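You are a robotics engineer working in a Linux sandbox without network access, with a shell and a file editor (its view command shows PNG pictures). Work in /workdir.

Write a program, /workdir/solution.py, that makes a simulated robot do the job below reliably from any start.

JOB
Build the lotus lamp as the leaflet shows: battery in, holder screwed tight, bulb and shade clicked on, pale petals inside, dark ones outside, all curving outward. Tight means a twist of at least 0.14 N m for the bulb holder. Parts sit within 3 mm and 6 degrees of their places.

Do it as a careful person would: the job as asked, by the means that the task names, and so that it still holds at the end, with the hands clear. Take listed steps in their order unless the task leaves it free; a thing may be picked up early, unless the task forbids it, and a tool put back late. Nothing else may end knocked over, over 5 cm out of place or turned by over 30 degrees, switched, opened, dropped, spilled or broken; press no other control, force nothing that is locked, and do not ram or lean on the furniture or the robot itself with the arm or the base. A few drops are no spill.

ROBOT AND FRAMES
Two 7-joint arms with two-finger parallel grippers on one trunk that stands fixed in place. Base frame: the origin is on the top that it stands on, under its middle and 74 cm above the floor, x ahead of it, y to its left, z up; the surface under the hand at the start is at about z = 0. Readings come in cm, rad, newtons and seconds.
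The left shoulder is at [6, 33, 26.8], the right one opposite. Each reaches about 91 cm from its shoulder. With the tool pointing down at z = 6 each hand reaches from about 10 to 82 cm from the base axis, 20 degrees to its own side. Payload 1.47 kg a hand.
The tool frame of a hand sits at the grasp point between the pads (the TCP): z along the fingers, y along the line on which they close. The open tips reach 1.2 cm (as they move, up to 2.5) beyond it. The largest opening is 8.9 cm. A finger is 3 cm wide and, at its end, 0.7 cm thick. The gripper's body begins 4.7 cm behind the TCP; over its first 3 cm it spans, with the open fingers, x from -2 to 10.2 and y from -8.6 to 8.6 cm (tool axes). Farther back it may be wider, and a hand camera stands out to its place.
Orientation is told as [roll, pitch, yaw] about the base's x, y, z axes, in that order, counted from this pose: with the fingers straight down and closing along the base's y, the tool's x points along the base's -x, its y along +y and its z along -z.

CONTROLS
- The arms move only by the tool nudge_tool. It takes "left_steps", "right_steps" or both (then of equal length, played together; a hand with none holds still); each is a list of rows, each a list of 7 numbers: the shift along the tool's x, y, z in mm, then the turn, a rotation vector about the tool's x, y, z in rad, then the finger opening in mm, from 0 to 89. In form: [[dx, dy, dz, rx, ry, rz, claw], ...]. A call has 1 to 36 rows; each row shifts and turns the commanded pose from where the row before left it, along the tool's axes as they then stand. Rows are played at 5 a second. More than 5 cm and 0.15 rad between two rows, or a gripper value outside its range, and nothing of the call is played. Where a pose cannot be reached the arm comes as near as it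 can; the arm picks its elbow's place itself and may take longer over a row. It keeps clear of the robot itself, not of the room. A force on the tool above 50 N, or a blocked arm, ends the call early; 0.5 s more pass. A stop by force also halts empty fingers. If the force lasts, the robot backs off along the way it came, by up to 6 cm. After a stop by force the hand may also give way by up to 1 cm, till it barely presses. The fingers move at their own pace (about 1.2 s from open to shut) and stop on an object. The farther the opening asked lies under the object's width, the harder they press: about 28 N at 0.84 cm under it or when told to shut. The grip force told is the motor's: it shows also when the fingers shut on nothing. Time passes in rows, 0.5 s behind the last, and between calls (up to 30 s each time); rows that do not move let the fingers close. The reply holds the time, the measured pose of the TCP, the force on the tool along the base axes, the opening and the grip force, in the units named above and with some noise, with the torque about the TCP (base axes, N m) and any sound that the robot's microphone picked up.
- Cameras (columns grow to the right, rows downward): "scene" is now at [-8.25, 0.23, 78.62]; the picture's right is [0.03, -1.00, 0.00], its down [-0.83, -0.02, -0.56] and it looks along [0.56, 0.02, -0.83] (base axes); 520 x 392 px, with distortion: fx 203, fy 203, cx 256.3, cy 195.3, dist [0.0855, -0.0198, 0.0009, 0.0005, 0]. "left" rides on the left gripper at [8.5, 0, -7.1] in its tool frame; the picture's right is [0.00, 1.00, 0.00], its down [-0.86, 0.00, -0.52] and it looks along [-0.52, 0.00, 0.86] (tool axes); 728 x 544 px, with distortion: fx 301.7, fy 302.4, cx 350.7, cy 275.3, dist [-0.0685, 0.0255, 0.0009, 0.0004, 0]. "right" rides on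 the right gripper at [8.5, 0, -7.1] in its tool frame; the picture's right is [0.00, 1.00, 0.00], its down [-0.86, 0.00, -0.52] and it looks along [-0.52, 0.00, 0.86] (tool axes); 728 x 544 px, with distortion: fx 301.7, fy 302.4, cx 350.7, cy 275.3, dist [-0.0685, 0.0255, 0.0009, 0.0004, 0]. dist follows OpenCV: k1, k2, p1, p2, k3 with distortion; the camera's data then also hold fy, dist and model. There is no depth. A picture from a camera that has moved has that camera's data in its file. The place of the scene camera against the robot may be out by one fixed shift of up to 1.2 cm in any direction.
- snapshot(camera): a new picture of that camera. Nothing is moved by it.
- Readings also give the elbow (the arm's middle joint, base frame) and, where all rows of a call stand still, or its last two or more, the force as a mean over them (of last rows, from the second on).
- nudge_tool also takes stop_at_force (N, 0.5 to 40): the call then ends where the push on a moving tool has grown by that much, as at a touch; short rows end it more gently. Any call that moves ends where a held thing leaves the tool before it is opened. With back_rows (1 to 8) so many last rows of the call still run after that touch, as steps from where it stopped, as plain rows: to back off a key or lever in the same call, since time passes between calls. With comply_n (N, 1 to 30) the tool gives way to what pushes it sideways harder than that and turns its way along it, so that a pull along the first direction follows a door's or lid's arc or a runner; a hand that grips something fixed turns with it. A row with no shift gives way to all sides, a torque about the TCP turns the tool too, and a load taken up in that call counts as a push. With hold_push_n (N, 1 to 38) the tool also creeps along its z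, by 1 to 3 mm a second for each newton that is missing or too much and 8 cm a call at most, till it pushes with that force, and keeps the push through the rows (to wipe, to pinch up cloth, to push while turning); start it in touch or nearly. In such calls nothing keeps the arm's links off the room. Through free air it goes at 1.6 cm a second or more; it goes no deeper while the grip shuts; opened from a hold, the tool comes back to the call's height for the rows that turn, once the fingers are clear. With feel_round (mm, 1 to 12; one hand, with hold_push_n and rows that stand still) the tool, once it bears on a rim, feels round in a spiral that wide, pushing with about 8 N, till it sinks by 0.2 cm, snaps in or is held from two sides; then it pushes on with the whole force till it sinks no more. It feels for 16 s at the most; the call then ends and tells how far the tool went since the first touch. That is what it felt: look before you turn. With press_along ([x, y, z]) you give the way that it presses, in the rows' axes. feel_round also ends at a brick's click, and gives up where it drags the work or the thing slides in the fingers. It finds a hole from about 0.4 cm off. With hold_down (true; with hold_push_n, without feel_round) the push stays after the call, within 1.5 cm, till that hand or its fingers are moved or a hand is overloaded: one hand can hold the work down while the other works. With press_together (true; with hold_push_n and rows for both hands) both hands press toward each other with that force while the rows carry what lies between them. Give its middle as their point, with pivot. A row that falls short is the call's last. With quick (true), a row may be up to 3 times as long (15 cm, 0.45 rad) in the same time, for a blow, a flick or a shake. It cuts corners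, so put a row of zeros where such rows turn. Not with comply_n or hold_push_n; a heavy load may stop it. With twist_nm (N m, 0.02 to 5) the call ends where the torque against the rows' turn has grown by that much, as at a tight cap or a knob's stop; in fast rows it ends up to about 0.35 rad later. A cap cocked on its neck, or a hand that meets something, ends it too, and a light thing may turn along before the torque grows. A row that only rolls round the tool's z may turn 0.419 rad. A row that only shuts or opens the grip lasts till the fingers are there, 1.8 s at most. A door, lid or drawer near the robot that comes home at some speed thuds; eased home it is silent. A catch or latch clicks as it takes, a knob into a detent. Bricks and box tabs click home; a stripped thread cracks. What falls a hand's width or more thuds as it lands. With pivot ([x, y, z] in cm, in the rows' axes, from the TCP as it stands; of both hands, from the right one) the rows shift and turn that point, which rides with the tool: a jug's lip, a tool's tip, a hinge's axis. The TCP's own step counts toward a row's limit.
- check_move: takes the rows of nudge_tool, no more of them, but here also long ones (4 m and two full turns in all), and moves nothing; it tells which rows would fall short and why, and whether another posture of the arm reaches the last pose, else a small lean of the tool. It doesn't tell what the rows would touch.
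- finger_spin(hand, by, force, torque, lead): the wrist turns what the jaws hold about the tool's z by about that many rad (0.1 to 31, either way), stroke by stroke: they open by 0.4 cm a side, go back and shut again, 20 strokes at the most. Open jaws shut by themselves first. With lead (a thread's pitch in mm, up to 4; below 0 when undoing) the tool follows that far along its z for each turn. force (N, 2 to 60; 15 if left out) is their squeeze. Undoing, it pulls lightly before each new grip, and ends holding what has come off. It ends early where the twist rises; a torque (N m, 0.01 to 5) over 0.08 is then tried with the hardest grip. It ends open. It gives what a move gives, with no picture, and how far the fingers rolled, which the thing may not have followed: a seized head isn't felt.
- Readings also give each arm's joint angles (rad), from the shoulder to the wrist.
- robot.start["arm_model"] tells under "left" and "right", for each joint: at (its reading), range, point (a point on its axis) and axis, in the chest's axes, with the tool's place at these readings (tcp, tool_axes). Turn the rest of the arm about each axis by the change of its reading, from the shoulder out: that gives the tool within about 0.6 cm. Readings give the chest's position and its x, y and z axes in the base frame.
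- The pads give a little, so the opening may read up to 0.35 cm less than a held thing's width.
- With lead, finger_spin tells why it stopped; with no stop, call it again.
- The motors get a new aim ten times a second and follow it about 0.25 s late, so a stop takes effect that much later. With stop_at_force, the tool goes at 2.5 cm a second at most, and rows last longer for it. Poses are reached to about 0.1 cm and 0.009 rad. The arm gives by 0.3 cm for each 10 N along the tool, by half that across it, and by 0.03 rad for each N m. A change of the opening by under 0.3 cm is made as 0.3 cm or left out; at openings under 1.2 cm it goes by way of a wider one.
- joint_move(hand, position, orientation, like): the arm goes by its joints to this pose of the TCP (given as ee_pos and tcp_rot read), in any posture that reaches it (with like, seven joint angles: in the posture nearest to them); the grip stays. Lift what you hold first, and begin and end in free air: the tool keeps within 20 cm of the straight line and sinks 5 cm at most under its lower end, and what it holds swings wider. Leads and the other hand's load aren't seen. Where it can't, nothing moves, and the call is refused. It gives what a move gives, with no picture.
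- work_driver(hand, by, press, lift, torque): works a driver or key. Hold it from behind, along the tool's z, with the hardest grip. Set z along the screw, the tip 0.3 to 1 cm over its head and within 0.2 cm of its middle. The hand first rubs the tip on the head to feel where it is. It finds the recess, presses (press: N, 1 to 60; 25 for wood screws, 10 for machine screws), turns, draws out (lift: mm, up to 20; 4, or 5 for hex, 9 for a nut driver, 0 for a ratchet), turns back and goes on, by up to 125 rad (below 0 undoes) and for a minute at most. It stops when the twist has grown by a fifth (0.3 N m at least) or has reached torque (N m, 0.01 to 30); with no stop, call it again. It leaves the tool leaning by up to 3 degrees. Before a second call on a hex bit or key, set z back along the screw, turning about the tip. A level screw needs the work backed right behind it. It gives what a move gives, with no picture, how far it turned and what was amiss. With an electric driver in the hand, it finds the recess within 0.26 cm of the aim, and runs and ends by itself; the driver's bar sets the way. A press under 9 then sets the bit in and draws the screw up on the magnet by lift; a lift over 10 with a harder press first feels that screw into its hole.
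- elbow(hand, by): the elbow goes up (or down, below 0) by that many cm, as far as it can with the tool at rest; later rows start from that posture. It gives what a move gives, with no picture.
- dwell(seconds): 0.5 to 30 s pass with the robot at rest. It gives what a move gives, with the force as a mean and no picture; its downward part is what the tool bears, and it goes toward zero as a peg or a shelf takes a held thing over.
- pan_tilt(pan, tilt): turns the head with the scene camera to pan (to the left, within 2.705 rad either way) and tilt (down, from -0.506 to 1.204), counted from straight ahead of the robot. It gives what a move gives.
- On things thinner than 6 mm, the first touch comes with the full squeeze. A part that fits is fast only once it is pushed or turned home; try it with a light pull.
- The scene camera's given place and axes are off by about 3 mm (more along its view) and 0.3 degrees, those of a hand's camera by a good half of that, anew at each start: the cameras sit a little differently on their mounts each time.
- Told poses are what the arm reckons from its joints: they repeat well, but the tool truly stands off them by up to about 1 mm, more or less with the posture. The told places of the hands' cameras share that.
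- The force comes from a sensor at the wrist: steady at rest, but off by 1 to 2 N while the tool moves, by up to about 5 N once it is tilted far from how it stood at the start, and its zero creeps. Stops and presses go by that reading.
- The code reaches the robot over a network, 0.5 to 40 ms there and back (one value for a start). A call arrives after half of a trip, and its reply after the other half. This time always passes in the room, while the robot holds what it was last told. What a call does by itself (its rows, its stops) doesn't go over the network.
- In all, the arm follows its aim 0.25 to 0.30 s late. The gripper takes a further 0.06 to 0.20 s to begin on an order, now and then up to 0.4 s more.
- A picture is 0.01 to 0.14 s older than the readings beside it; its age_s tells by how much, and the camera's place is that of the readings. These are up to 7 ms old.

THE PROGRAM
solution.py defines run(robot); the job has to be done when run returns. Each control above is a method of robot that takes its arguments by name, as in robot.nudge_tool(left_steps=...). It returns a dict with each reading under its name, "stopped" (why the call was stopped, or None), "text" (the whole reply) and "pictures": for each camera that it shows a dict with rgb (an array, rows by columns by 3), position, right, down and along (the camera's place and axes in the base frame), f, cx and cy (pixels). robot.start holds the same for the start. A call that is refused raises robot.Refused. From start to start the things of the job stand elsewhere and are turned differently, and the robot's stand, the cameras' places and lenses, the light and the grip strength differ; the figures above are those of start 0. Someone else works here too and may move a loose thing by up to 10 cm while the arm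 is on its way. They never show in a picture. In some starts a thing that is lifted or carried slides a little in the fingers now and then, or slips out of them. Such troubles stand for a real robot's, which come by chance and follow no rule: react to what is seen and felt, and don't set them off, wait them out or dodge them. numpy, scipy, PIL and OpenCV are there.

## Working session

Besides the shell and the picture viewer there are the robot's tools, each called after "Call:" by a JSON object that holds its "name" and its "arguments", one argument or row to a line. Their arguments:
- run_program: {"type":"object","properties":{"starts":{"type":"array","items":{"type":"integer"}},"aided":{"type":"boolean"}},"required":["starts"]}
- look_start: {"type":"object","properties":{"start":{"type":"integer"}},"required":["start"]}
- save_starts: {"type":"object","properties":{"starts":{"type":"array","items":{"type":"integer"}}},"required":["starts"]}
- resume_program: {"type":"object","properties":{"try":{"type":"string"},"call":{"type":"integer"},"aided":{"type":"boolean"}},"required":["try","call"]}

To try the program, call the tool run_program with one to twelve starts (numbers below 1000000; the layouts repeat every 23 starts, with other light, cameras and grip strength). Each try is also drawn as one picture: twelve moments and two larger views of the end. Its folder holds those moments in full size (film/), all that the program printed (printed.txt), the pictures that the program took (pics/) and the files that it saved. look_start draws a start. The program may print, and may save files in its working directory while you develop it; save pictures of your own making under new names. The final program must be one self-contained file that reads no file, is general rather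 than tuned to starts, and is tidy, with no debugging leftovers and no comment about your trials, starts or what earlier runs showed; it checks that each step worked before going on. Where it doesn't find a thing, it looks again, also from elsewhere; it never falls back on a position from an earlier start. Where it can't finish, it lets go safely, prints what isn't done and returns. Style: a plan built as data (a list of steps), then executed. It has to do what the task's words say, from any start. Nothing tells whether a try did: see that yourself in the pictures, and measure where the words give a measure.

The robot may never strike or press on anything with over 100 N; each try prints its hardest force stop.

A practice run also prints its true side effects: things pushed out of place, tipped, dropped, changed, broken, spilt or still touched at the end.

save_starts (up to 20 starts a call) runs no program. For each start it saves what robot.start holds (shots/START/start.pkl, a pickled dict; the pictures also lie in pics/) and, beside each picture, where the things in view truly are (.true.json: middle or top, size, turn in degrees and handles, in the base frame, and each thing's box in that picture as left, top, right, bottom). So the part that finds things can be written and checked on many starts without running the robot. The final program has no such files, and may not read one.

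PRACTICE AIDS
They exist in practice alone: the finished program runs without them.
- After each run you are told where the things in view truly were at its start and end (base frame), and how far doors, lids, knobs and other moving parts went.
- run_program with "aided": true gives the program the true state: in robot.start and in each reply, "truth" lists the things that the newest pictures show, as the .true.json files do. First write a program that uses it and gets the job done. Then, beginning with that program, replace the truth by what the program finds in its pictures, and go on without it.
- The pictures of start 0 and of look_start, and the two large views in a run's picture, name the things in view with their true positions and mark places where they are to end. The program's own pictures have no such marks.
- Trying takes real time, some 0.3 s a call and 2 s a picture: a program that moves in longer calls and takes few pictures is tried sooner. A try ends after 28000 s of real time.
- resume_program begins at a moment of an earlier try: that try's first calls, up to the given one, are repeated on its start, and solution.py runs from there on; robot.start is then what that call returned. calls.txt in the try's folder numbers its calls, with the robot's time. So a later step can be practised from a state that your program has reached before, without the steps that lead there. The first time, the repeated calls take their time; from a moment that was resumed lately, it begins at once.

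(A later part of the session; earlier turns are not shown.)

```bash
cd /workdir; cat src/45_find.py; cat src/20_shapes.py
```

```text
# ---------------------------------------------------------------------------- finding parts

CHANNELS = NAMES + ['vein', 'bright']


class Volume:
    """For each small cell of a block of space, how much it looks like each material in the views."""

    CELL = 0.34

    def __init__(self, views, board, low, high):
        self.board = board
        self.low, self.size = np.r_[low, 0], np.r_[np.ceil(np.subtract(high, low) / self.CELL), 23].astype(int)
        total = np.zeros((*self.size, len(CHANNELS) + 1), np.float32)
        for view in views:
            maps = self.maps(view)
            first, last = (np.clip((view.place[:2] + span - low) / self.CELL, 0, self.size[:2]).astype(int)
                           for span in (-27, 27))
            if (last > first).all():
                cells = np.stack(np.mgrid[first[0]:last[0], first[1]:last[1], :1], -1)[:, :, 0] * self.CELL + self.low
                weight = np.float32(np.linalg.norm(cells - view.place, axis=-1, keepdims=True) / 30) ** -4
                for k in range(self.size[2]):
                    pixels = view.project(cells + k * self.CELL * EZ)
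                    values = np.concatenate([sample(part, pixels) for part in maps], -1)
                    total[first[0]:last[0], first[1]:last[1], k] += weight * values
        self.cells = np.zeros((*self.size, len(CHANNELS)), np.uint8)
        for k in range(self.size[2]):
            self.cells[:, :, k] = 255 * total[:, :, k, :-1] / np.maximum(total[:, :, k, -1:], 60)

    @staticmethod
    def maps(view):
        """The view's likeness to each channel, and where it is free, in stacks of at most four."""
        colours = view.colours()
        purple = cv2.GaussianBlur(colours[..., 0], (0, 0), 0.8)
        size = int(1.4 * view.lens[0, 0] / max(view.place[2], 12)) | 1
        filled = cv2.morphologyEx(purple, cv2.MORPH_CLOSE, cv2.getStructuringElement(cv2.MORPH_ELLIPSE, (size, size)))
        vein = np.clip(2.5 * (filled - purple) / np.maximum(filled, 0.3) - 0.15, 0, 1) * (filled > 0.35) * (purple > -0.05)
        light = cv2.GaussianBlur(colours[..., 2], (0, 0), 1.5)
        light -= cv2.morphologyEx(light, cv2.MORPH_OPEN, np.ones((4 * size + 1,) * 2))
        bright = likeness(colours, 'steel') * np.clip(6 * light - 0.3, 0, 1)
        layers = [likeness(colours, name) for name in NAMES] + [vein, bright, np.ones_like(vein)]
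        layers = [np.uint8(255 * layer * view.free) for layer in layers]
        return [np.dstack(layers[i:i + 4]) for i in range(0, len(layers), 4)]

    def score(self, pattern, axes, origins):
        """How well the pattern fits, for turns and places that broadcast against each other."""
        offsets = (axes @ pattern.points.T).swapaxes(-1, -2)
        index = np.float32((origins - self.low) / self.CELL + 0.5)[..., None, :] + np.float32(offsets / self.CELL)
        index = np.clip(index.astype(np.int32), 0, self.size - 1)
        return self.cells[index[..., 0], index[..., 1], index[..., 2], pattern.channels] @ pattern.weights / 255


class Pattern:
    """What a kind of part looks like in a volume when it rests in a certain way.

    Each group is a channel, a weight and points in the part's frame.
    """

    def __init__(self, kind, axes, centre, groups, tilts):
        self.kind, self.rest, self.tilts = kind, frame(axes) @ shift(*-centre), tilts
        self.points = carry(self.rest, np.concatenate([points for *_, points in groups]))
        self.channels = np.concatenate([[CHANNELS.index(name)] * len(points) for name, _, points in groups])
        self.weights = np.float32(np.concatenate([[weight / len(points)] * len(points) for _, weight, points in groups]))
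        self.height = -carry(self.rest, kind.shape.points)[:, 2].min()
        self.yaws = np.arange(0, 6.28, 0.175) if any(tilts) else np.zeros(1)

    def seeds(self, volume, count, heights):
        """The best distinct poses on a coarse grid, at these heights, or else on the board or the table."""
        key = ndimage.maximum_filter(volume.cells[..., self.channels[0]].max(2), 5 - 4 * self.kind.is_petal)
        spots = 2 * volume.CELL * np.argwhere(key[::2, ::2, None] > 90) + volume.low
        spots = spots[~in_leaflet(carry(inverse(volume.board), spots), 0.6)]
        if not len(spots):
            return []
        heights = heights or [floor_height(carry(inverse(volume.board), spots)).clip(0)[:, None]]
        origins = np.concatenate([spots + (self.height + z) * EZ for z in heights])
        turns = spin(self.yaws[:, None] * EZ)
        scores = np.array([volume.score(self, axes, origins) for axes in turns])
        poses = []
        while len(poses) < count and scores.max() > 0.3:
            i, j = np.unravel_index(scores.argmax(), scores.shape)
            poses.append(frame(turns[i], origins[j]))
            near = np.linalg.norm((origins - origins[j])[:, :2], axis=1) < 2.2
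            scores[np.ix_(np.cos(self.yaws - self.yaws[i]) > 0.8, near)] = 0
        return poses

    def climb(self, volume, pose, chance, rise):
        """Improves a seed by drawing poses about it and moving toward the best of them."""
        spread = np.array([0.35, 0.35, rise, *self.tilts, 0.09 * any(self.tilts)])
        mean, sigma = np.zeros(6), spread
        for _ in range(9):
            draws = mean + sigma * chance.standard_normal((160, 6))
            scores = volume.score(self, pose[:3, :3] @ spin(draws[:, 3:]), pose[:3, 3] + draws[:, :3])
            best = np.argsort(-scores)[:20]
            mean, sigma = draws[best].mean(0), 0.45 * sigma + 0.6 * draws[best].std(0)
        pose = frame(pose[:3, :3] @ spin(mean[3:]), pose[:3, 3] + mean[:3])
        return Thing(self.kind, pose @ self.rest, float(scores[best].mean()))


def petal_patterns(kind):
    shape = kind.shape

    def blade(shares, across, beyond=0.0):
        widths = shape.half_width * np.interp(shares, shape.STATIONS, shape.WIDTHS)
        return [shape.section(share)[:3, 3] + x * (width + beyond) * EX for share, width in zip(shares, widths) for x in across]

    sides = blade(np.linspace(0.06, 0.9, 11), (-0.8, 0.8)) + blade(np.linspace(0.15, 0.75, 5), (-0.5, 0.5))
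    groups = [(shape.material, 0.7, sides + blade([0.96], [0])),
              (shape.material, -0.45, blade(np.linspace(0.06, 1, 11), (-1, 1), 0.4) + blade([1.06], [0])),
              ('vein', 0.5, blade(np.linspace(0.4, 0.8, 9), [0])), ('vein', -0.3, sides[22:]),
              ('tab', 0.4, lattice((-0.5, 0.5, 2), (0, 0, 1), (0.3, 2.1, 4))),
              ('tab', -0.25, np.r_[lattice((-1.25, 1.25, 2), (0, 0, 1), (0.2, 1.8, 3)), [(0, 0, -0.5)]])]
    chord = shape.section(1)[:3, 3]
    return [Pattern(kind, spin(np.pi / 2 * EY) @ aim(chord, side * EY)[:3, :3].T, shape.section(0.45)[:3, 3], groups, (0.2, 0.1))
            for side in (-1, 1)]


def round_patterns(kind, key):
    """Patterns of a round part that lies, stands or stands on its head; key is its most telling material."""
    shape, patterns = kind.shape, []
    for tilt in (np.pi / 2,) if shape is BULB else (np.pi / 2, 0, np.pi):
        axes = spin(tilt * EY)
        up = shape.normals @ axes[2]
        rim = (np.abs(up) < 0.25) & (np.linalg.norm(shape.normals, axis=1) > 0.5)
        groups = []
        for name in [key] + [name for name in NAMES if name != key]:
            faces, weight = (shape.materials == NAMES.index(name)) & (up > -0.05), 0.8 if name == key else 0.4
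            if (up[faces] > 0.05).any() or name == key:
                channel = 'bright' if name == 'white' else name
                groups.append((channel, weight, shape.centres[faces] - 0.1 * shape.normals[faces]))
                groups.append((channel, -0.7 * weight, (shape.centres + 0.7 * shape.normals)[rim]))
        patterns.append(Pattern(kind, axes, shape.middle, groups, (0, 0.06 * np.sin(tilt).round())))
    return patterns


PATTERNS = (petal_patterns(PALE_KIND) + petal_patterns(DARK_KIND) + round_patterns(BATTERY_KIND, 'blue')
            + round_patterns(HOLDER_KIND, 'black') + round_patterns(BULB_KIND, 'flame') + round_patterns(SHADE_KIND, 'white'))


def best_views(views, thing, count=4):
    """The nearest views that show the thing."""
    points = thing.points[::5]
    shown = [np.mean(sample(view.free, view.project(points))) for view in views]
    order = np.argsort([np.linalg.norm(view.place - thing.middle) / (share + 1e-3) for view, share in zip(views, shown)])
    return [views[i] for i in order if shown[i] > 0.3][:count]


def filled(thing, views):
    """The share of the thing that the views show, and how much of that has its materials' colours."""
    fits, area = [np.zeros(5)], 1
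    for view in views:
        image = paint(view, thing.kind.shape, thing.pose)[0][::2, ::2]
        rows, columns = np.nonzero(image * view.free[::2, ::2])
        fits.append(likeness(view.colours(2.0 * np.c_[columns, rows]), image[rows, columns] - 1))
        area += np.count_nonzero(image)
    fits = np.concatenate(fits)
    return len(fits) / area, float(fits.mean())


def settle(thing, views, reaches=(7, 5, 3, 2, 2), play=(1.5, 0.4)):
    """The thing, moved onto its outline in the views."""
    place, tilt, roll = play[0], play[1], play[1]
    if not thing.kind.is_petal:
        tilt, roll = 0.02 if abs(thing.pose[2, 2]) > 0.98 else tilt, 0.01
    return Thing(thing.kind, *refine(thing.kind.shape, thing.pose, views, reaches, (place, place, place, tilt, tilt, roll)))


def fit_in_hand(thing, views, play):
    """The thing, moved onto its outline in views that are placed in the tool frame.

    Round parts stay midway between the pads, and all but the bulging bulb stay parallel to them.
    """
    shape, pose, roll, (place, tilt) = thing.kind.shape, thing.pose, 0.0, play
    play = (place, place, place, tilt, tilt, tilt)
    if not thing.kind.is_petal:
        rocks = shape is BULB
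        along = pose[:3, 2] * (1, rocks, 1)
        pose = aim(along, np.cross(EY, along), thing.middle * (1, 0, 1)) @ shift(*-shape.middle)
        play, roll = (place, 0.02, place, tilt if rocks else 0.005, tilt, 0.005), yaw_of(inverse(pose) @ thing.pose)
    fits = [Thing(thing.kind, *refine(shape, pose, views, (12, 8, 5, 3, 2, 2) if place > 0.2 else (4, 3, 2), play))]
    pads, across = shift(z=1.6), pose[:3, 0] * np.sign(pose[1, 0])
    if thing.kind.is_petal and 0.7 < across[1] < 0.99:
        squared = pads @ frame(spin(np.cross(across, EY))) @ inverse(pads) @ pose
        fits.append(Thing(thing.kind, *refine(shape, squared, views, (12, 8, 5, 3, 2, 2), play)))
    best = foremost(fits, 0.03)
    if best.support < 0.5 and place > 0.2 and (shape is not BULB or len(views) > 1):
        slips = [pads @ turn(EY, angle) @ inverse(pads) for angle in (-0.5, -0.3, -0.15, 0.15, 0.3, 0.5)]
        slips += [shift(x, 0, z) for x, z in ((0.9, 0), (-0.9, 0), (0, 0.9), (0, -0.9))]
        slid = [Thing(thing.kind, *refine(shape, slip @ pose, views, (14, 8, 5, 3, 2, 2), play)) for slip in slips]
        best = foremost([best] + slid, 0.1)
    return Thing(thing.kind, best.pose @ turn(EZ, roll), best.support)


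def overlap(a, b):
    """The share of a that lies under or over b, and by how much b is higher there."""
    ours, theirs = a.points, b.points
    gap, nearest = cKDTree(theirs[:, :2]).query(ours[:, :2], distance_upper_bound=0.4)
    near = np.isfinite(gap)
    return near.mean(), np.mean(theirs[nearest[near], 2] - ours[near, 2]) if near.any() else 0.0


def covering(thing, others):
    """The things that lie on this one."""
    pairs = [(other, *overlap(thing, other)) for other in others
             if other is not thing and np.linalg.norm((other.middle - thing.middle)[:2]) < 13]
    return [other for other, share, rise in pairs if share > 0.02 and 0 < rise < 4]


def standing_petals(views, board):
    """The petals that stand in the stands."""
    found = []
    for stand, kind, angle in itertools.product(STANDS, (PALE_KIND, DARK_KIND), (0, np.pi)):
        thing = Thing(kind, board @ stand @ turn(EZ, angle) @ shift(z=-1.95))
        near = best_views(views, thing, 5)
        if len(near) > 1 and filled(thing, near)[1] > 0.62:
            fit = settle(thing, near, (5, 3, 2, 2), (0.2, 0.06))
            if fit.support > 0.42 and filled(fit, near)[1] > 0.7:
                found.append(fit)
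    return found


def in_leaflet(points, margin):
    """Which of the points, in the board's frame, are behind the leaflet's face or within the margin before it."""
    x, y, z = points.T
    return (x + 15.2 + 0.577 * z < margin) & (np.abs(y) < 20 + margin)


def plausible(thing, board):
    """Whether the thing rests above the table and the board, and before the leaflet."""
    points = carry(inverse(board), thing.points)
    floor = floor_height(points)
    sunk = (points[:, 2] < np.minimum(floor, 0) - 0.7).any() or np.mean(points[:, 2] < floor - 0.6) > 0.06
    return not sunk and not in_leaflet(points, -0.8).any()


def alike(a, b):
    """Whether two things are guesses at the same part."""
    parallel = not a.kind.is_petal or abs(a.pose[:3, 2] @ b.pose[:3, 2]) > 0.7
    return a.kind is b.kind and parallel and np.linalg.norm(a.middle - b.middle) < 2


def turned_over(thing):
    """The pose that the thing is easily mistaken for: a petal on its other face, a round part end for end."""
    shape = thing.kind.shape
    centre, axis = (shape.skin.mean(0), shape.section(1)[:3, 3] - 0.8 * EZ) if thing.kind.is_petal else (shape.middle, EX)
    return Thing(thing.kind, thing.pose @ shift(*centre) @ turn(unit(axis), np.pi) @ shift(*-centre), thing.support)


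def print_upright(view, pose):
    """How clearly the "3.7 V" on a battery in this pose reads upright; below zero if it stands on its head."""
    angle, z = np.meshgrid(np.radians(np.arange(0, 480, 2)), np.linspace(2.5, 0.9, 30))
    outward = np.stack([np.cos(angle), np.sin(angle), 0 * angle], -1)
    band = carry(pose, 1.52 * outward + z[..., None] * EZ)
    shown = np.sum(unit(view.place - band) * (outward @ pose[:3, :3].T), -1) > 0.3
    shown &= view.sees(band.reshape(-1, 3)).reshape(shown.shape)
    red = np.log(sample(view.rgb, view.project(band))[..., 0] + np.float32(15))
    ink = shown * np.clip(2 * (red - cv2.morphologyEx(red, cv2.MORPH_OPEN, np.ones((7, 7)))) - 0.2, 0, 1)
    ink = np.maximum(ink - np.median(ink, 0), 0)
    strokes = [[(2, 2), (6, 1), (10, 3), (9, 7), (5, 8), (10, 10), (10, 13), (6, 15), (2, 14)], [(15, 14), (15, 15)],
               [(20, 1), (30, 1), (24, 15)], [(36, 1), (42, 15), (48, 1)]]
    text = cv2.polylines(np.zeros((17, 51), np.float32), [np.int32(stroke) for stroke in strokes], False, 1, 2)
    up, down = (cv2.matchTemplate(ink, turned_text, cv2.TM_CCORR).max() for turned_text in (text, text[::-1, ::-1].copy()))
    return (up - down) / text.sum()


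def strongest(things):
    return max(things, key=lambda thing: thing.support)


def foremost(fits, margin):
    """The first of the fits, unless another is better by the margin."""
    return strongest(fits) if strongest(fits).support > fits[0].support + margin else fits[0]


def credit(thing, board):
    """How far a fit is to be believed; a round part most likely lies or stands level on the board or the table."""
    points = carry(inverse(board), thing.points)
    level = not 0.17 < abs(thing.pose[2, 2]) < 0.985 and abs((points[:, 2] - floor_height(points)).min()) < 0.35
    return thing.support + 0.07 * (level and not thing.kind.is_petal) if plausible(thing, board) else 0.0


def jog(fit, views, board):
    """The best fit of a round part that is found by laying this one every way, then by pushing and tilting it."""
    def best_of(poses):
        fits = [settle(Thing(fit.kind, pose), views, (12, 8, 5, 3, 2, 2)) for pose in poses]
        return max(fits, key=lambda thing: credit(thing, board))

    centre, lowest = shift(*fit.kind.shape.middle), fit.points[:, 2].min()
    ground = lowest if lowest > SOCKET_TOP else floor_height(carry(inverse(board), [fit.middle])).clip(0)[0]
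    leans = [shift()] + [turn(heading(angle), 0.33) for angle in np.arange(4) * np.pi / 2]
    rests = [shift(*fit.middle[:2], ground + pattern.height) @ way @ pattern.rest for pattern in PATTERNS if pattern.kind is fit.kind
             for way in ([turn(EZ, yaw) for yaw in pattern.yaws[::4]] if any(pattern.tilts) else leans)]
    pushes = [shift(z=z) @ turn(EX, angle) for z in (-1.8, -0.9, 0, 0.9, 1.8) for angle in (0, np.pi)] + leans[1:]
    fit = best_of([fit.pose] + rests)
    for _ in range(2):
        fit = best_of([fit.pose @ centre @ push @ inverse(centre) for push in pushes])
    return fit


def confirm(guesses, views, board):
    """The best fit from these guesses at one part; None if the views don't bear it out."""
    near, kind = best_views(views, guesses[0]), guesses[0].kind
    fits = [settle(guess, near) for guess in guesses if len(near) > 1 and np.all(np.greater(filled(guess, near), (0.25, 0.4)))]
    if not fits:
        return None
    if kind.is_petal:
        fits.append(settle(turned_over(strongest(fits)), near, (12, 8, 5, 3, 2, 2)))
    else:
        fits = [jog(fit, near, board) for fit in sorted(fits, key=lambda thing: -thing.support)[:2]]
    fit = settle(max(fits, key=lambda thing: credit(thing, board)), near, (5, 3, 2))
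    good = credit(fit, board) > (0.42 if kind.is_petal else 0.3) and filled(fit, near)[1] > (0.58 if kind.is_petal else 0.5)
    return (turned_over(fit) if kind is BATTERY_KIND and fit.pose[2, 2] < -0.85 else fit) if good else None


def guess(kind, volume, least):
    """Poses in which the volume looks like a part of this kind, best first."""
    chance = np.random.default_rng(0)
    searches = [(12, (0.2, 0.9, 1.7, 2.6))] if kind.is_petal else [(5, ()), (3, (1.7, 2.6, 3.5))]
    guesses = [pattern.climb(volume, seed, chance, 0.5 if heights else 0.03) for pattern in PATTERNS if pattern.kind is kind
               for count, heights in searches for seed in pattern.seeds(volume, count, heights)]
    return sorted((thing for thing in guesses if thing.support > least), key=lambda thing: -thing.support)


def detect(views, board, corners, lacking, fitted, known):
    """The loose parts that the views show between two corners; lacking tells which kinds are short, given those found.

    The known parts are tried as guesses too. Parts that others cover are found, or at least suspected, in a second round.
    """
    views = [view.behind([thing for thing in fitted if thing.kind.shape not in (BATTERY, HOLDER)]) for view in views]
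    found = standing_petals(views, board)
    views = [view.behind(found) for view in views]
    for least in (0.9, 0.3):
        kinds = [kind for kind in KINDS[::-1] if kind in lacking(found) or kind.is_petal and least > 0.5]
        volume = kinds and Volume(views, board, *corners)
        for kind in kinds:
            guesses = guess(kind, volume, least if kind.is_petal else 0.3) + [thing for thing in known if thing.kind is kind]
            guesses, fits = [thing for thing in guesses if plausible(thing, board)], []
            suspects = [thing for thing in guesses if least < 0.5 < thing.support and covering(thing, found)][:1]
            while guesses:
                rivals = [thing for thing in guesses if alike(thing, guesses[0])]
                guesses = [thing for thing in guesses if thing not in rivals]
                fit = confirm([thing for i, thing in enumerate(rivals) if i < (3 if kind.is_petal else 7) or thing in known], views, board)
                if fit and kind.is_petal:
                    views = [view.behind([fit]) for view in views]
                fits += [fit] if fit else []
            found += fits if kind.is_petal else sorted(fits, key=lambda thing: -credit(thing, board))[:1] or suspects
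    return found


# ---------------------------------------------------------------------------- shapes

# Each material's range of purpleness, warmth and lightness (logarithms, see View.colours).
MATERIALS = {
    'pale': ((0.3, 0.98), (-0.15, 0.4), (4.2, 9)),
    'dark': ((0.9, 9), (0.0, 0.7), (3.0, 9)),
    'tab': ((-0.4, 0.05), (0.54, 1.15), (3.8, 9)),
    'brass': ((-9, -0.28), (0.25, 9), (3.0, 9)),
    'flame': ((-9, -0.28), (0.35, 1.25), (4.45, 9)),
    'blue': ((-0.15, 0.35), (-9, 0.08), (3.0, 4.9)),
    'white': ((-0.22, 0.14), (-0.15, 0.31), (4.95, 9)),
    'steel': ((-0.22, 0.14), (-0.15, 0.33), (4.25, 9)),
    'black': ((-0.3, 0.16), (-0.15, 0.6), (0, 4.3)),
}
NAMES = list(MATERIALS)
RANGES = np.array(list(MATERIALS.values()), np.float32)


def likeness(colours, material):
    """How well the colours fit a material (a name, or one number for each colour), from 0 to 1."""
    limits = RANGES[NAMES.index(material) if isinstance(material, str) else material]
    inside = np.minimum(colours - limits[..., 0], limits[..., 1] - colours)
    return np.clip(0.5 + inside / np.float32([0.25, 0.16, 0.4]), 0, 1).prod(-1)


class Shape:
    """A solid made of rings of points along its z axis, with a material for each band between two rings."""

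    def __init__(self, rings, materials):
        rings = np.asarray(rings, float)
        count, around = rings.shape[:2]
        index = np.arange(count * around).reshape(count, around)
        beside = np.roll(index, -1, 1)
        self.points = rings.reshape(-1, 3)
        self.faces = np.stack([index[:-1], beside[:-1], beside[1:], index[1:]], -1).reshape(-1, 4)
        self.materials = np.repeat([NAMES.index(name) for name in materials], around)
        a, b, c, d = self.points[self.faces].transpose(1, 0, 2)
        self.centres, self.normals = (a + b + c + d) / 4, unit(np.cross(c - a, d - b))
        self.middle = (self.points.min(0) + self.points.max(0)) / 2

        edges = np.r_[np.stack([index[1:-1], beside[1:-1], index[:-2], index[1:-1]], -1).reshape(-1, 4),
                      np.stack([beside[:-1], beside[1:], index[:-1], beside[:-1]], -1).reshape(-1, 4)]
        lengths = np.linalg.norm(self.points[edges[:, 0]] - self.points[edges[:, 1]], axis=1)
        counts = np.ceil(lengths / 0.35 - 0.05).astype(int)
        share = np.concatenate([(np.arange(n) + 0.5) / n for n in counts if n])[:, None]
        edges = np.repeat(edges, counts, 0)
        first, last = self.points[edges[:, 0]], self.points[edges[:, 1]]
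        self.marks, self.runs, self.sides = first + share * (last - first), unit(last - first), edges[:, 2:]

        spans = np.linalg.norm(b - a, axis=1) + np.linalg.norm(c - d, axis=1)
        skin = [self.marks] + [np.linspace(a[i] + s * (d[i] - a[i]), b[i] + s * (c[i] - b[i]), int(spans[i]) + 2)
                               for i in np.flatnonzero(spans > 1.6) for s in (0.25, 0.75)]
        skin = np.concatenate(skin)
        self.skin = skin[np.unique(np.round(skin / 0.4), axis=0, return_index=True)[1]]


def turned(profile, around=20):
    """A round solid from (height, radius, material of the band up to there)."""
    circle = np.array([heading(angle) for angle in np.arange(around) * 2 * np.pi / around])
    return Shape([z * EZ + r * circle for z, r, _ in profile], [material for *_, material in profile[1:]])


def box_ring(centre, half_width, half_depth, normal=EY):
    return [centre + x * half_width * EX + y * half_depth * normal for x, y in ((1, 1), (-1, 1), (-1, -1), (1, -1))]


class Petal(Shape):
    """A petal: z runs from the end of its tab toward the tip, x across, and the blade bends toward y."""

    TAB = 2.42
    STATIONS = (0, 0.1, 0.2, 0.3, 0.4, 0.5, 0.6, 0.7, 0.8, 0.88, 0.95, 1)
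    WIDTHS = (0.51, 0.72, 0.87, 0.975, 1, 0.99, 0.935, 0.83, 0.67, 0.49, 0.29, 0.09)

    def __init__(self, material, rise, bend, half_width):
        self.material, self.rise, self.bend, self.half_width = material, rise, bend, half_width
        rings = [box_ring(0 * EZ, 0, 0), box_ring(0 * EZ, 0.8, 0.4), box_ring(self.TAB * EZ, 0.8, 0.4)]
        for share, width in zip(self.STATIONS, self.WIDTHS):
            section = self.section(share)
            rings.append(box_ring(section[:3, 3], width * half_width, 0.175, section[:3, 1]))
        super().__init__(rings + [box_ring(section[:3, 3], 0, 0)], ['tab'] * 3 + [material] * len(self.STATIONS))

    def section(self, share):
        """The frame on the blade's midline, at this share of the way from its root to its tip."""
        return aim((0, 1.49 * self.bend * np.cos(1.49 * share), self.rise), EX,
                   (0, 0.08 + self.bend * np.sin(1.49 * share), self.TAB + share * self.rise))


PALE, DARK = Petal('pale', 9.0, 2.46, 2.22), Petal('dark', 10.2, 4.2, 2.7)
BATTERY = turned([(0, 0, None), (0, 1.52, 'steel'), (0.6, 1.52, 'steel'), (2.8, 1.52, 'blue'), (3.4, 1.52, 'steel'),
                  (3.4, 0, 'steel')])
HOLDER = turned([(0, 0, None), (0, 2.4, 'black'), (3.1, 2.4, 'black'), (3.1, 1.78, 'black'), (3.9, 1.78, 'brass'),
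                 (3.9, 0.52, 'brass'), (3.9, 0, 'black')])
BULB = turned([(0, 0, None), (0, 0.4, 'steel'), (0.8, 0.4, 'steel'), (0.8, 0.81, 'white'), (1.95, 0.81, 'white'),
               (2.4, 0.98, 'flame'), (2.9, 0.99, 'flame'), (3.7, 0.65, 'flame'), (4.57, 0.18, 'flame'),
               (4.57, 0, 'flame')], 14)
SHADE = turned([(0, 0, None), (0, 1.92, 'steel'), (0, 2.26, 'white'), (5.82, 2.26, 'white'), (6.6, 1.35, 'white'),
                (6.6, 0, 'white')], 24)


def hand_boxes(width):
    """Boxes (low corner, high corner) round the fingers, the gripper's body and the camera, in the tool frame."""
    tip, half = tip_reach(width), width / 2
    finger = np.array([[(-1.5, 0, -4), (1.5, 0.7, 0)], [(-0.9, 0.7, -4), (0.9, 1.25, -0.8)],
                       [(-1.5, 0.2, -6.3), (1.5, 1.9, -4)], [(-1.2, 1.9, -7.5), (1.2, 3.3, -4.7)],
                       [(-1.2, 3.3, -9), (1.2, 5, -5.6)]]) + (0, half, tip)
    body = [[(-2.6, -5.6, -7.7), (2.6, 5.6, -4.7)], [(-4, -5.6, -16), (4, 5.6, -7.2)], [(5.5, -2.4, -11), (10.4, 2.4, -5.6)]]
    return np.r_[finger, np.sort(finger * (1, -1, 1), 1), body]


def box_gaps(boxes, points):
    """Each point's distance from the nearest box; below zero inside."""
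    over = np.maximum(boxes[:, 0] - points[..., None, :], points[..., None, :] - boxes[:, 1])
    return (np.linalg.norm(np.maximum(over, 0), axis=-1) + np.minimum(over.max(-1), 0)).min(-1)


def sweep(boxes, points, margin):
    """How far the boxes go along x until they come within the margin of each point in their way, and until they are past it."""
    over = np.maximum(boxes[:, 0] - points[:, None], points[:, None] - boxes[:, 1])
    point, box = np.nonzero(over[..., 1:].max(-1) < margin)
    return points[point, 0] - boxes[box, 1, 0] - margin, points[point, 0] - boxes[box, 0, 0] + margin


def box_corners(boxes):
    return np.stack([boxes[:, pick, (0, 1, 2)] for pick in itertools.product((0, 1), repeat=3)], 1)
```

```bash
cd /workdir; cat src/70_plan.py; cat src/35_base.py
```

```text
# ---------------------------------------------------------------------------- the plan

@dataclass(eq=False)
class Step:
    """One part to fit. Heights are counted from its seat."""
    title: str
    kind: Kind
    seat: np.ndarray          # the part's pose when it is home, in the frame of the lamp's base
    rim: float                # the height at which it meets its place
    rest: float               # the height down to which it is lowered
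    finish: str               # what is then done to it
    standoff: float = 0.0     # how far outside of its place it comes down, to pass the parts that are there


PLAN = [Step('battery in', BATTERY_KIND, shift(z=2.9), 2.3, 0.6, 'drop_in'),
        Step('holder screwed tight', HOLDER_KIND, shift(z=4.05), 2.3, 0.95, 'screw'),
        Step('bulb clicked on', BULB_KIND, shift(z=7.15), 0.8, 0.1, 'click'),
        Step('shade clicked on', SHADE_KIND, shift(z=7.0), 1.0, 0.1, 'click')]
PLAN += [Step(f'{kind.name} in socket {k + 1}', kind, SOCKETS[kind.shape][k] @ shift(z=-1.78), 1.78, 0.0, 'leave', standoff)
         for kind, standoff in ((PALE_KIND, 0.0), (DARK_KIND, 2.0)) for k in (0, 2, 4, 6, 1, 3, 5, 7)]

ATTEMPTS = 12
TIGHT = 0.25                  # N m
PITCH = 0.2                   # of the holder's thread
LIGHT, FIRM = 3, 28           # N


class Builder:
    """Carries out the plan's steps and checks each."""

    def __init__(self, robot):
        self.body = Body(robot)
        self.bench = Bench(self.body)
        self.fetcher = Fetcher(self.bench, [Thing(step.kind, step.seat) for step in PLAN])
        self.done, self.setbacks = {}, 0              # setbacks: with the part that is in hand

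    def carry_out(self, step):
        """Tries the step until it has worked; whether it has."""
        trouble, self.setbacks, self.fetcher.misses = None, 0, []
        for attempt in range(ATTEMPTS):
            try:
                if trouble:
                    self.recover(trouble, attempt)
                arm = self.fetcher.fetch(Thing(step.kind, self.bench.base @ step.seat))
                self.lower(arm, step, self.bring(arm, step))
                self.note_fitted(step, getattr(self, step.finish)(arm, step))
                return True
            except Exception as error:
                trouble = error
                print(f'{step.title}: {trouble}')
        return False

    def note_fitted(self, step, thing):
        self.bench.loose.remove(thing)
        thing.pose = self.bench.base @ step.seat
        self.bench.fitted.append(thing)
        self.bench.update()
        self.done[step] = thing

    def stand_back(self):
        """Takes the hands back from what they are at, and returns the spots where a part was lost."""
        spots = []
        for arm in self.bench.arms:
            arm.target = arm.pose
            if arm.held and not arm.holds:
                arm.held = None
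                spots.append(arm.pose[:3, 3])
        for arm in sorted(self.bench.arms, key=lambda arm: bool(arm.held)):
            if not arm.held and arm.holds:
                arm.grip(arm.width + 1.2)
            if arm.room(arm.joints[None])[0] < 1.5:
                arm.ease(arm.pose @ shift(z=-8))
        return spots

    def recover(self, trouble, attempt):
        """Gets the hands clear and finds out afresh what the trouble has put in doubt."""
        for spot in self.stand_back() + ([trouble.spot] if isinstance(trouble, Changed) else []):
            self.bench.search(spot)
        if isinstance(trouble, Missing):
            self.bench.survey(30 + 3 * (attempt % 2), 2 * (attempt % 4) - 2)
        if isinstance(trouble, Misfit):
            self.bench.look_for_base()
        arm = self.fetcher.laden()
        self.setbacks = self.setbacks + 1 if arm else 0
        if arm and (isinstance(trouble, Awkward) or self.setbacks > 2):
            self.fetcher.put_down(arm)
            self.setbacks = 0
        elif arm and arm.grasp.by_end:
            self.fetcher.show(arm)

    def tool_over(self, arm, seat, height, standoff=0.0):
        return self.bench.base @ seat @ shift(0, standoff, height) @ inverse(arm.held.pose)

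    def bring(self, arm, step):
        """Carries the part to just over its place; returns the seat, turned as suits the arm."""
        bench = self.bench
        seats = [step.seat @ turn(EZ, angle) for angle in ([0] if step.kind.is_petal else np.arange(0, 6.2, 0.5))]
        top = max([thing.points[:, 2].max() for thing in bench.fitted] + [6])
        heights = [top + 2 - step.seat[2, 3]] + [8, 5.5] * (step.standoff > 0)
        options = list(itertools.product(heights, seats))
        for least in (0.42, 0.25, 0.15):
            arm.other.rest()
            paths = [[self.tool_over(arm, seat, height, step.standoff), self.tool_over(arm, seat, 0)] for height, seat in options]
            best = arm.choose(paths, [-0.2 * height for height, _ in options])
            if best is None:
                self.fetcher.misses.append(arm)
                raise Awkward(f'the {arm.name} hand finds no way to the lamp')
            seat, near = options[best][1], step.rim + 1.2
            if self.look_ahead(arm, least):
                arm.slide(self.tool_over(arm, seat, near, step.standoff), self.tool_over(arm, seat, near), step=2, must=True)
                if self.look_ahead(arm, least):
                    return seat
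                arm.slide(self.tool_over(arm, seat, near, step.standoff), paths[best][0], step=2, must=True)
            self.fetcher.show(arm)
        raise Trouble(f'the {step.kind.name} keeps sliding in the fingers')

    def look_ahead(self, arm, least):
        """Looks at the part in hand and at the lamp below; whether the part sits as it did."""
        view, before = arm.look(), self.bench.base
        steady = arm.steady(view, least)
        self.bench.follow_base(view.behind([Thing(arm.held.kind, arm.pose @ arm.held.pose)]))
        if apart(before, self.bench.base)[0] > 1.5:
            raise Trouble('the lamp has moved')
        return steady

    def lower(self, arm, step, seat):
        """Lets the part down into its place, feeling round for it if it lands on the rim."""
        def too_high():
            arm.check()
            return (inverse(self.bench.base @ seat) @ arm.pose @ arm.held.pose)[2, 3] > step.rest + 0.4

        arm.ease(self.tool_over(arm, seat, step.rim + 0.9))
        arm.slide(self.tool_over(arm, seat, step.rim + 0.5))
        arm.bear(self.tool_over(arm, seat, step.rest - 0.45), LIGHT)
        if too_high():
            arm.feel_round()
        if too_high():
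            self.lift_out(arm, step, seat, 'does not go in')

    def lift_out(self, arm, step, seat, fault):
        """Gives up this attempt, with the part in hand and clear of the lamp."""
        arm.ease(shift(z=step.rim + 1.2) @ arm.target, 0.7)
        above = self.tool_over(arm, seat, step.rim + 1.2, step.standoff)
        arm.slide(above, shift(z=9) @ above, step=2)
        raise Misfit(f'the {step.kind.name} {fault}')

    def look_back(self, arm, thing):
        """Takes the open hand back from the part, and returns its view of it."""
        arm.ease(arm.target @ shift(z=-5))
        arm.slide(shift(z=4) @ arm.target, opening=FULL_OPEN)
        view = arm.look()
        self.bench.follow_base(view.behind([thing]))
        return view

    def touch(self, arm, step, force):
        """Presses the part with the shut fingertips, and returns how far above its seat it then is."""
        top = self.bench.base @ step.seat @ shift(z=step.kind.shape.points[:, 2].max())
        on_top = aim(-EZ, arm.pose[:3, 0], top[:3, 3]) @ shift(z=-tip_reach(0))
        arm.slide(shift(z=step.rim + 1.2) @ on_top, step=1.5, must=True)
        arm.grip(0)
        arm.bear(shift(z=-0.8) @ on_top, force, straight=force > LIGHT)
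        height = arm.pose[2, 3] - on_top[2, 3]
        arm.slide(shift(z=1) @ on_top, step=0.4)
        arm.slide(shift(z=step.rim + 3) @ on_top)
        arm.grip(step.kind.width + 2)
        return height

    def hand_on(self, arm, step, height):
        """The tool's pose, turned as it is now, in the end grasp on a round part that stands this high over its seat."""
        tips = self.bench.base @ step.seat @ shift(z=height) @ step.kind.tips
        return aim(-EZ, arm.pose[:3, 0], tips[:3, 3]) @ shift(z=-tip_reach(step.kind.width))

    def take_back(self, arm, step, thing, height, fault):
        """Takes a part that isn't fitted as it should be off its place again.

        It returns only if a light pull shows that the part has clicked on after all.
        """
        toppled = shift(z=step.rim + step.kind.width / 2) @ turn(EY, np.pi / 2) @ shift(*-step.kind.shape.middle)
        thing.pose = self.bench.base @ step.seat @ toppled
        for _ in range(3 if height > -0.5 else 0):
            thing.pose = self.bench.base @ step.seat @ shift(z=max(height, 0))
            arm.feel(self.hand_on(arm, step, max(height, 0)), 4)
            if step.kind is HOLDER_KIND:
                self.spin(arm, -30, 3 * TIGHT)
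            if not self.fetcher.squeeze(arm, step.kind, step.kind.width):
                break
            if not arm.slide(shift(z=1) @ arm.target, step=0.2, stop_at_force=5):
                self.bench.loose.remove(thing)
                arm.held = Thing(step.kind, inverse(step.kind.end_grasps()[0]))
                self.lift_out(arm, step, inverse(self.bench.base) @ self.hand_on(arm, step, 0) @ arm.held.pose, fault)
            arm.grip(step.kind.width + 2)
            if step.finish == 'click' and abs(height) < 0.4:
                self.look_back(arm, thing)
                return
        raise Changed(f'the {step.kind.name} {fault}', thing.middle)

    def spin(self, arm, angle, torque):
        """Spins the holder on or off by about this angle; whether it was stopped by this torque."""
        reply = self.body.call('finger_spin', hand=arm.name, by=angle, force=25, torque=torque,
                               lead=10 * PITCH * np.sign(angle))
        arm.target, arm.opening = arm.pose, arm.width
        return 'torque asked' in str(reply['stopped'])

    def tighten(self, arm, stroke=2.4):
        """Turns the holder on by one stroke, the last of it in small steps; whether the wrist then feels it tight."""
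        arm.slide(arm.target @ turn(EZ, min(0, arm.roll_room() - stroke - 0.6)), turn_step=0.3, must=True)
        if not self.fetcher.squeeze(arm, HOLDER_KIND, HOLDER_KIND.width):
            arm.grip(7)
            return False
        idle = arm.torque[2]
        arm.slide(arm.target @ turn(EZ, stroke) @ shift(z=PITCH * stroke / (2 * np.pi)), turn_step=0.1, twist_nm=0.1)
        for _ in range(12):
            if 0.06 < abs(arm.torque[2] - idle) < TIGHT:
                arm.slide(arm.target @ turn(EZ, 0.05))
        tight = abs(arm.torque[2] - idle) >= TIGHT
        arm.grip(7)
        return tight

    def drop_in(self, arm, step):
        thing = self.bench.release(arm)
        self.look_back(arm, thing)
        height = self.touch(arm, step, LIGHT)
        if abs(height) > 0.3:
            self.take_back(arm, step, thing, height, 'is not at its height')
        return thing

    def screw(self, arm, step):
        thing = self.bench.release(arm)
        arm.grip(7)
        arm.ease(self.hand_on(arm, step, step.rest - 0.1))
        tight = self.spin(arm, 15.5, TIGHT) or any(self.tighten(arm) for _ in range(5))
        self.look_back(arm, thing)
        height = self.touch(arm, step, LIGHT)
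        if abs(height) > 0.3 or not tight:
            self.take_back(arm, step, thing, height, 'does not come tight at its height')
        return thing

    def click(self, arm, step):
        thing, snaps = self.bench.release(arm), self.body.snaps
        self.look_back(arm, thing)
        for _ in range(3):
            height = self.touch(arm, step, FIRM)
            if self.body.snaps > snaps:
                return thing
            if abs(height) > 0.4:
                break
        self.take_back(arm, step, thing, height, 'does not click')
        return thing

    def leave(self, arm, step):
        thing = self.bench.release(arm)
        if not self.in_place(step, [self.look_back(arm, thing)]):
            raise Changed(f'the {step.kind.name} does not stand in its socket', thing.middle)
        return thing

    def in_place(self, step, views):
        home = Thing(step.kind, self.bench.base @ step.seat)
        seen = settle(home, views, (10, 6, 4, 2, 2), (0.2, 0.05))
        return seen.support > 0.25 and filled(seen, views)[1] > 0.5 and np.linalg.norm(seen.middle - home.middle) < 0.8

    def build(self):
        self.bench.locate()
        self.bench.survey()
        for step in PLAN:
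            if not self.carry_out(step):
                return

    def stand_down(self):
        """Leaves the hands empty and clear of the lamp."""
        for _ in range(3 * (self.bench.base is not None)):
            try:
                self.stand_back()
                if self.fetcher.laden():
                    self.fetcher.put_down(self.fetcher.laden())
                for arm in self.bench.arms:
                    arm.rest()
                return
            except Trouble as trouble:
                print(f'standing down: {trouble}')


def run(robot):
    builder = Builder(robot)
    try:
        builder.build()
    except Trouble as trouble:
        print(trouble)
    builder.stand_down()
    left = [step.title for step in PLAN if step not in builder.done]
    print(f'Not done: {", ".join(left)}.' if left else 'The lamp is built.')
# ---------------------------------------------------------------------------- the lamp's base

SOCKET_TOP, CUP_TOP, BOARD_TOP = 4.68, 5.18, 0.88
SOCKETS = {PALE: [turn(EZ, (k - 2) * np.pi / 4) @ shift(0, 4.62, SOCKET_TOP) for k in range(8)],
           DARK: [turn(EZ, (k - 1.5) * np.pi / 4) @ shift(0, 7.45, SOCKET_TOP) for k in range(8)]}
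STANDS = [shift(x, side * y, 2.8) @ turn(EZ, np.pi / 2)
          for side in (-1, 1) for x in (-8.2, 0, 8.2) for y in (20, 28, 36) if x >= 0 or y < 36]


class Rims:
    """The bright rims of the sockets, in the frame of the lamp's base: origin under its middle, x as the robot's."""

    def __init__(self):
        spots, outward = [], []
        for (width, depth), sink, sign in (((2.3, 1.48), 0.1, 1), ((1.64, 0.84), 0.25, -1)):
            for side in (-1, 1):
                spots += [(s * width / 2, side * depth / 2, -sink) for s in (-0.7, -0.25, 0.25, 0.7)]
                spots += [(side * width / 2, s * depth / 2, -sink) for s in (-0.4, 0.4)]
                outward += [sign * side * EY] * 4 + [sign * side * EX] * 2
        sockets = SOCKETS[PALE] + SOCKETS[DARK]
        self.spots = np.concatenate([carry(socket, spots) for socket in sockets])
        self.outward = np.concatenate([outward @ socket[:3, :3].T for socket in sockets])
        self.middle = SOCKET_TOP * EZ

    def edges(self, view, _, pose):
        pixels, ahead, out = view.project(carry(pose, [self.spots, self.spots + 0.1 * np.cross(self.outward, EZ),
                                                       self.spots + 0.05 * self.outward]))
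        normals = unit(ahead - pixels) @ [[0, 1], [-1, 0]]
        normals *= np.sign(np.sum(normals * (out - pixels), 1, keepdims=True))
        keep = (sample(view.free, pixels) > 0) & (view.colours(pixels)[:, 0] < 0.2)
        return self.spots[keep], pixels[keep], normals[keep], None


RIMS = Rims()


def lattice(*ranges):
    return np.stack(np.meshgrid(*[np.linspace(*span) for span in ranges], indexing='ij'), -1).reshape(-1, len(ranges))


def base_points():
    """Points on the lamp's base and its sockets."""
    disc = lattice((-9.3, 9.3, 32), (-9.3, 9.3, 32), (2.55, 2.55, 1))
    disc = [disc[np.hypot(disc[:, 0], disc[:, 1]) < 9], [9.25 * heading(a) + 2.45 * EZ for a in np.arange(0, 6.28, 0.05)]]
    sockets = [carry(pose, lattice((-1.15, 1.15, 5), (-0.74, 0.74, 3), (-1, 0, 2))) for pose in sum(SOCKETS.values(), [])]
    return np.concatenate(disc + sockets + [[1.9 * heading(a) + CUP_TOP * EZ for a in np.arange(0, 6.28, 0.3)]])


def fixture_points():
    """Points on the stands, the leaflet and the window sill, in the board's frame: the one that the base has at first."""
    stands = [carry(pose, lattice((-1.38, 1.38, 6), (-1.02, 1.02, 5), (0, 0, 1))) for pose in STANDS]
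    ring = [1.2 * heading(a) + (14.4, 21.5, 1.8) for a in np.arange(0, 6.28, 0.3)]
    leaflet = [lattice((-15.2 - 0.577 * z, 0, 1), (-21, 21, 57 if z < 8 else 29), (z, 0, 1))
               for z in np.r_[0:8:0.7, 8.7:27:1.5]]
    sill = lattice((1, 45, 23), (-58, -52.5, 3), (21, 31, 5))
    return np.concatenate(stands + [ring, sill] + leaflet)


def floor_height(points):
    """The height of the board or the table under points in the board's frame; beyond the table there is room below it."""
    x, y, _ = points.T
    return np.select([x > 22.2, (x > -15.8) & (x < 19.7) & (np.abs(y) < 41.3)], [-2, BOARD_TOP], 0.0)


BASE_POINTS, FIXTURES = base_points(), fixture_points()
BOARD = np.array([spot for spot in lattice((-14, 19, 23), (-40, 40, 54), (BOARD_TOP, 0, 1)) if np.hypot(*spot[:2]) > 12])
ROOM_CORNER = np.array([-62.5, -59.3, 1.0])


def find_base(views, yaw=0.0, least=0.3):
    """The pose of the lamp's base, found by the pattern of its sockets; None if the views don't show it.

    The pattern repeats with each eighth of a turn; the pose given is the one that is turned nearest to the yaw.
    """
    ground = lattice((20, 72, 157), (-40, 40, 241), (SOCKET_TOP, 0, 1)).reshape(157, 241, 3)
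    found = []
    for view in views:
        pixels = view.project(ground)
        colours = view.colours(pixels)
        gleam = likeness(colours, 'brass') * np.clip(colours[..., 2] - 3.3, 0, 1.5) * sample(view.free, pixels)
        matches = []
        for angle in yaw + np.radians(np.arange(-21, 23, 3)):
            pattern = np.zeros((61, 61), np.float32)
            pattern[tuple(np.round(3 * carry(turn(EZ, angle), RIMS.spots)[:, :2] + 30).astype(int).T)] = 1
            _, score, _, (column, row) = cv2.minMaxLoc(
                cv2.matchTemplate(gleam, cv2.GaussianBlur(pattern, (0, 0), 0.7), cv2.TM_CCOEFF))
            matches.append((score, shift(*ground[row + 30, column + 30, :2]) @ turn(EZ, angle)))
        found += [fit_base(pose, [view], 1.0) for _, pose in sorted(matches, key=lambda match: -match[0])[:3]]
    pose, support = max(found, key=lambda fit: fit[1], default=(None, 0))
    return pose if support > least else None


def fit_base(pose, views, play):
    return refine(RIMS, pose, views, (4, 3, 2, 1.5), (play, play, 0.001, 0.001, 0.001, play / 15), RIMS.edges)


def calibrate(base, views):
    """The pose of the base and how the camera sits on its mount, from one camera's views of the base."""
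    def unpack(values):
        mount = twist(values[4:])
        for view in views:
            view.pose = view.told @ mount
        return base @ frame(spin(values[3] * EZ), values[:3]), mount

    def misfit(values):
        pose = unpack(values)[0]
        errors = [clarity * np.sum((view.project(carry(pose, spots)) - found) * normals, 1)
                  for view, spots, found, normals, clarity in edges]
        return np.concatenate(errors)

    spread = np.array([2, 2, 0.03, 0.1] + [0.18] * 3 + [0.003] * 3)
    values, poses = np.zeros(len(spread)), [find_base([view], yaw_of(base), 0.15) for view in views]
    poses = [base if pose is None or apart(pose, base)[0] > 2 else pose for pose in poses]
    for reach, scale in ((4, 20), (4, 2), (3, 1.5), (2, 1), (1.5, 0.75)):
        edges = []
        for view, pose in zip(views, poses):
            spots, pixels, normals, _ = RIMS.edges(view, RIMS, pose)
            if len(spots):
                offset, clarity = find_edges(view, pixels, normals, None, reach)
                edges.append((view, spots, pixels + offset[:, None] * normals, normals, clarity))
        for _ in range(3):
            error = misfit(values)
            slope = np.array([misfit(values + 0.01 * step) - error for step in np.diag(spread)]) * 100
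            weight = 0.1 / (1 + (error / scale) ** 2) ** 2
            values -= spread * np.linalg.solve((slope * weight) @ slope.T + np.eye(len(spread)),
                                               slope @ (weight * error) + values / spread)
        poses = [unpack(values)[0]] * len(views)
    return unpack(values)
```

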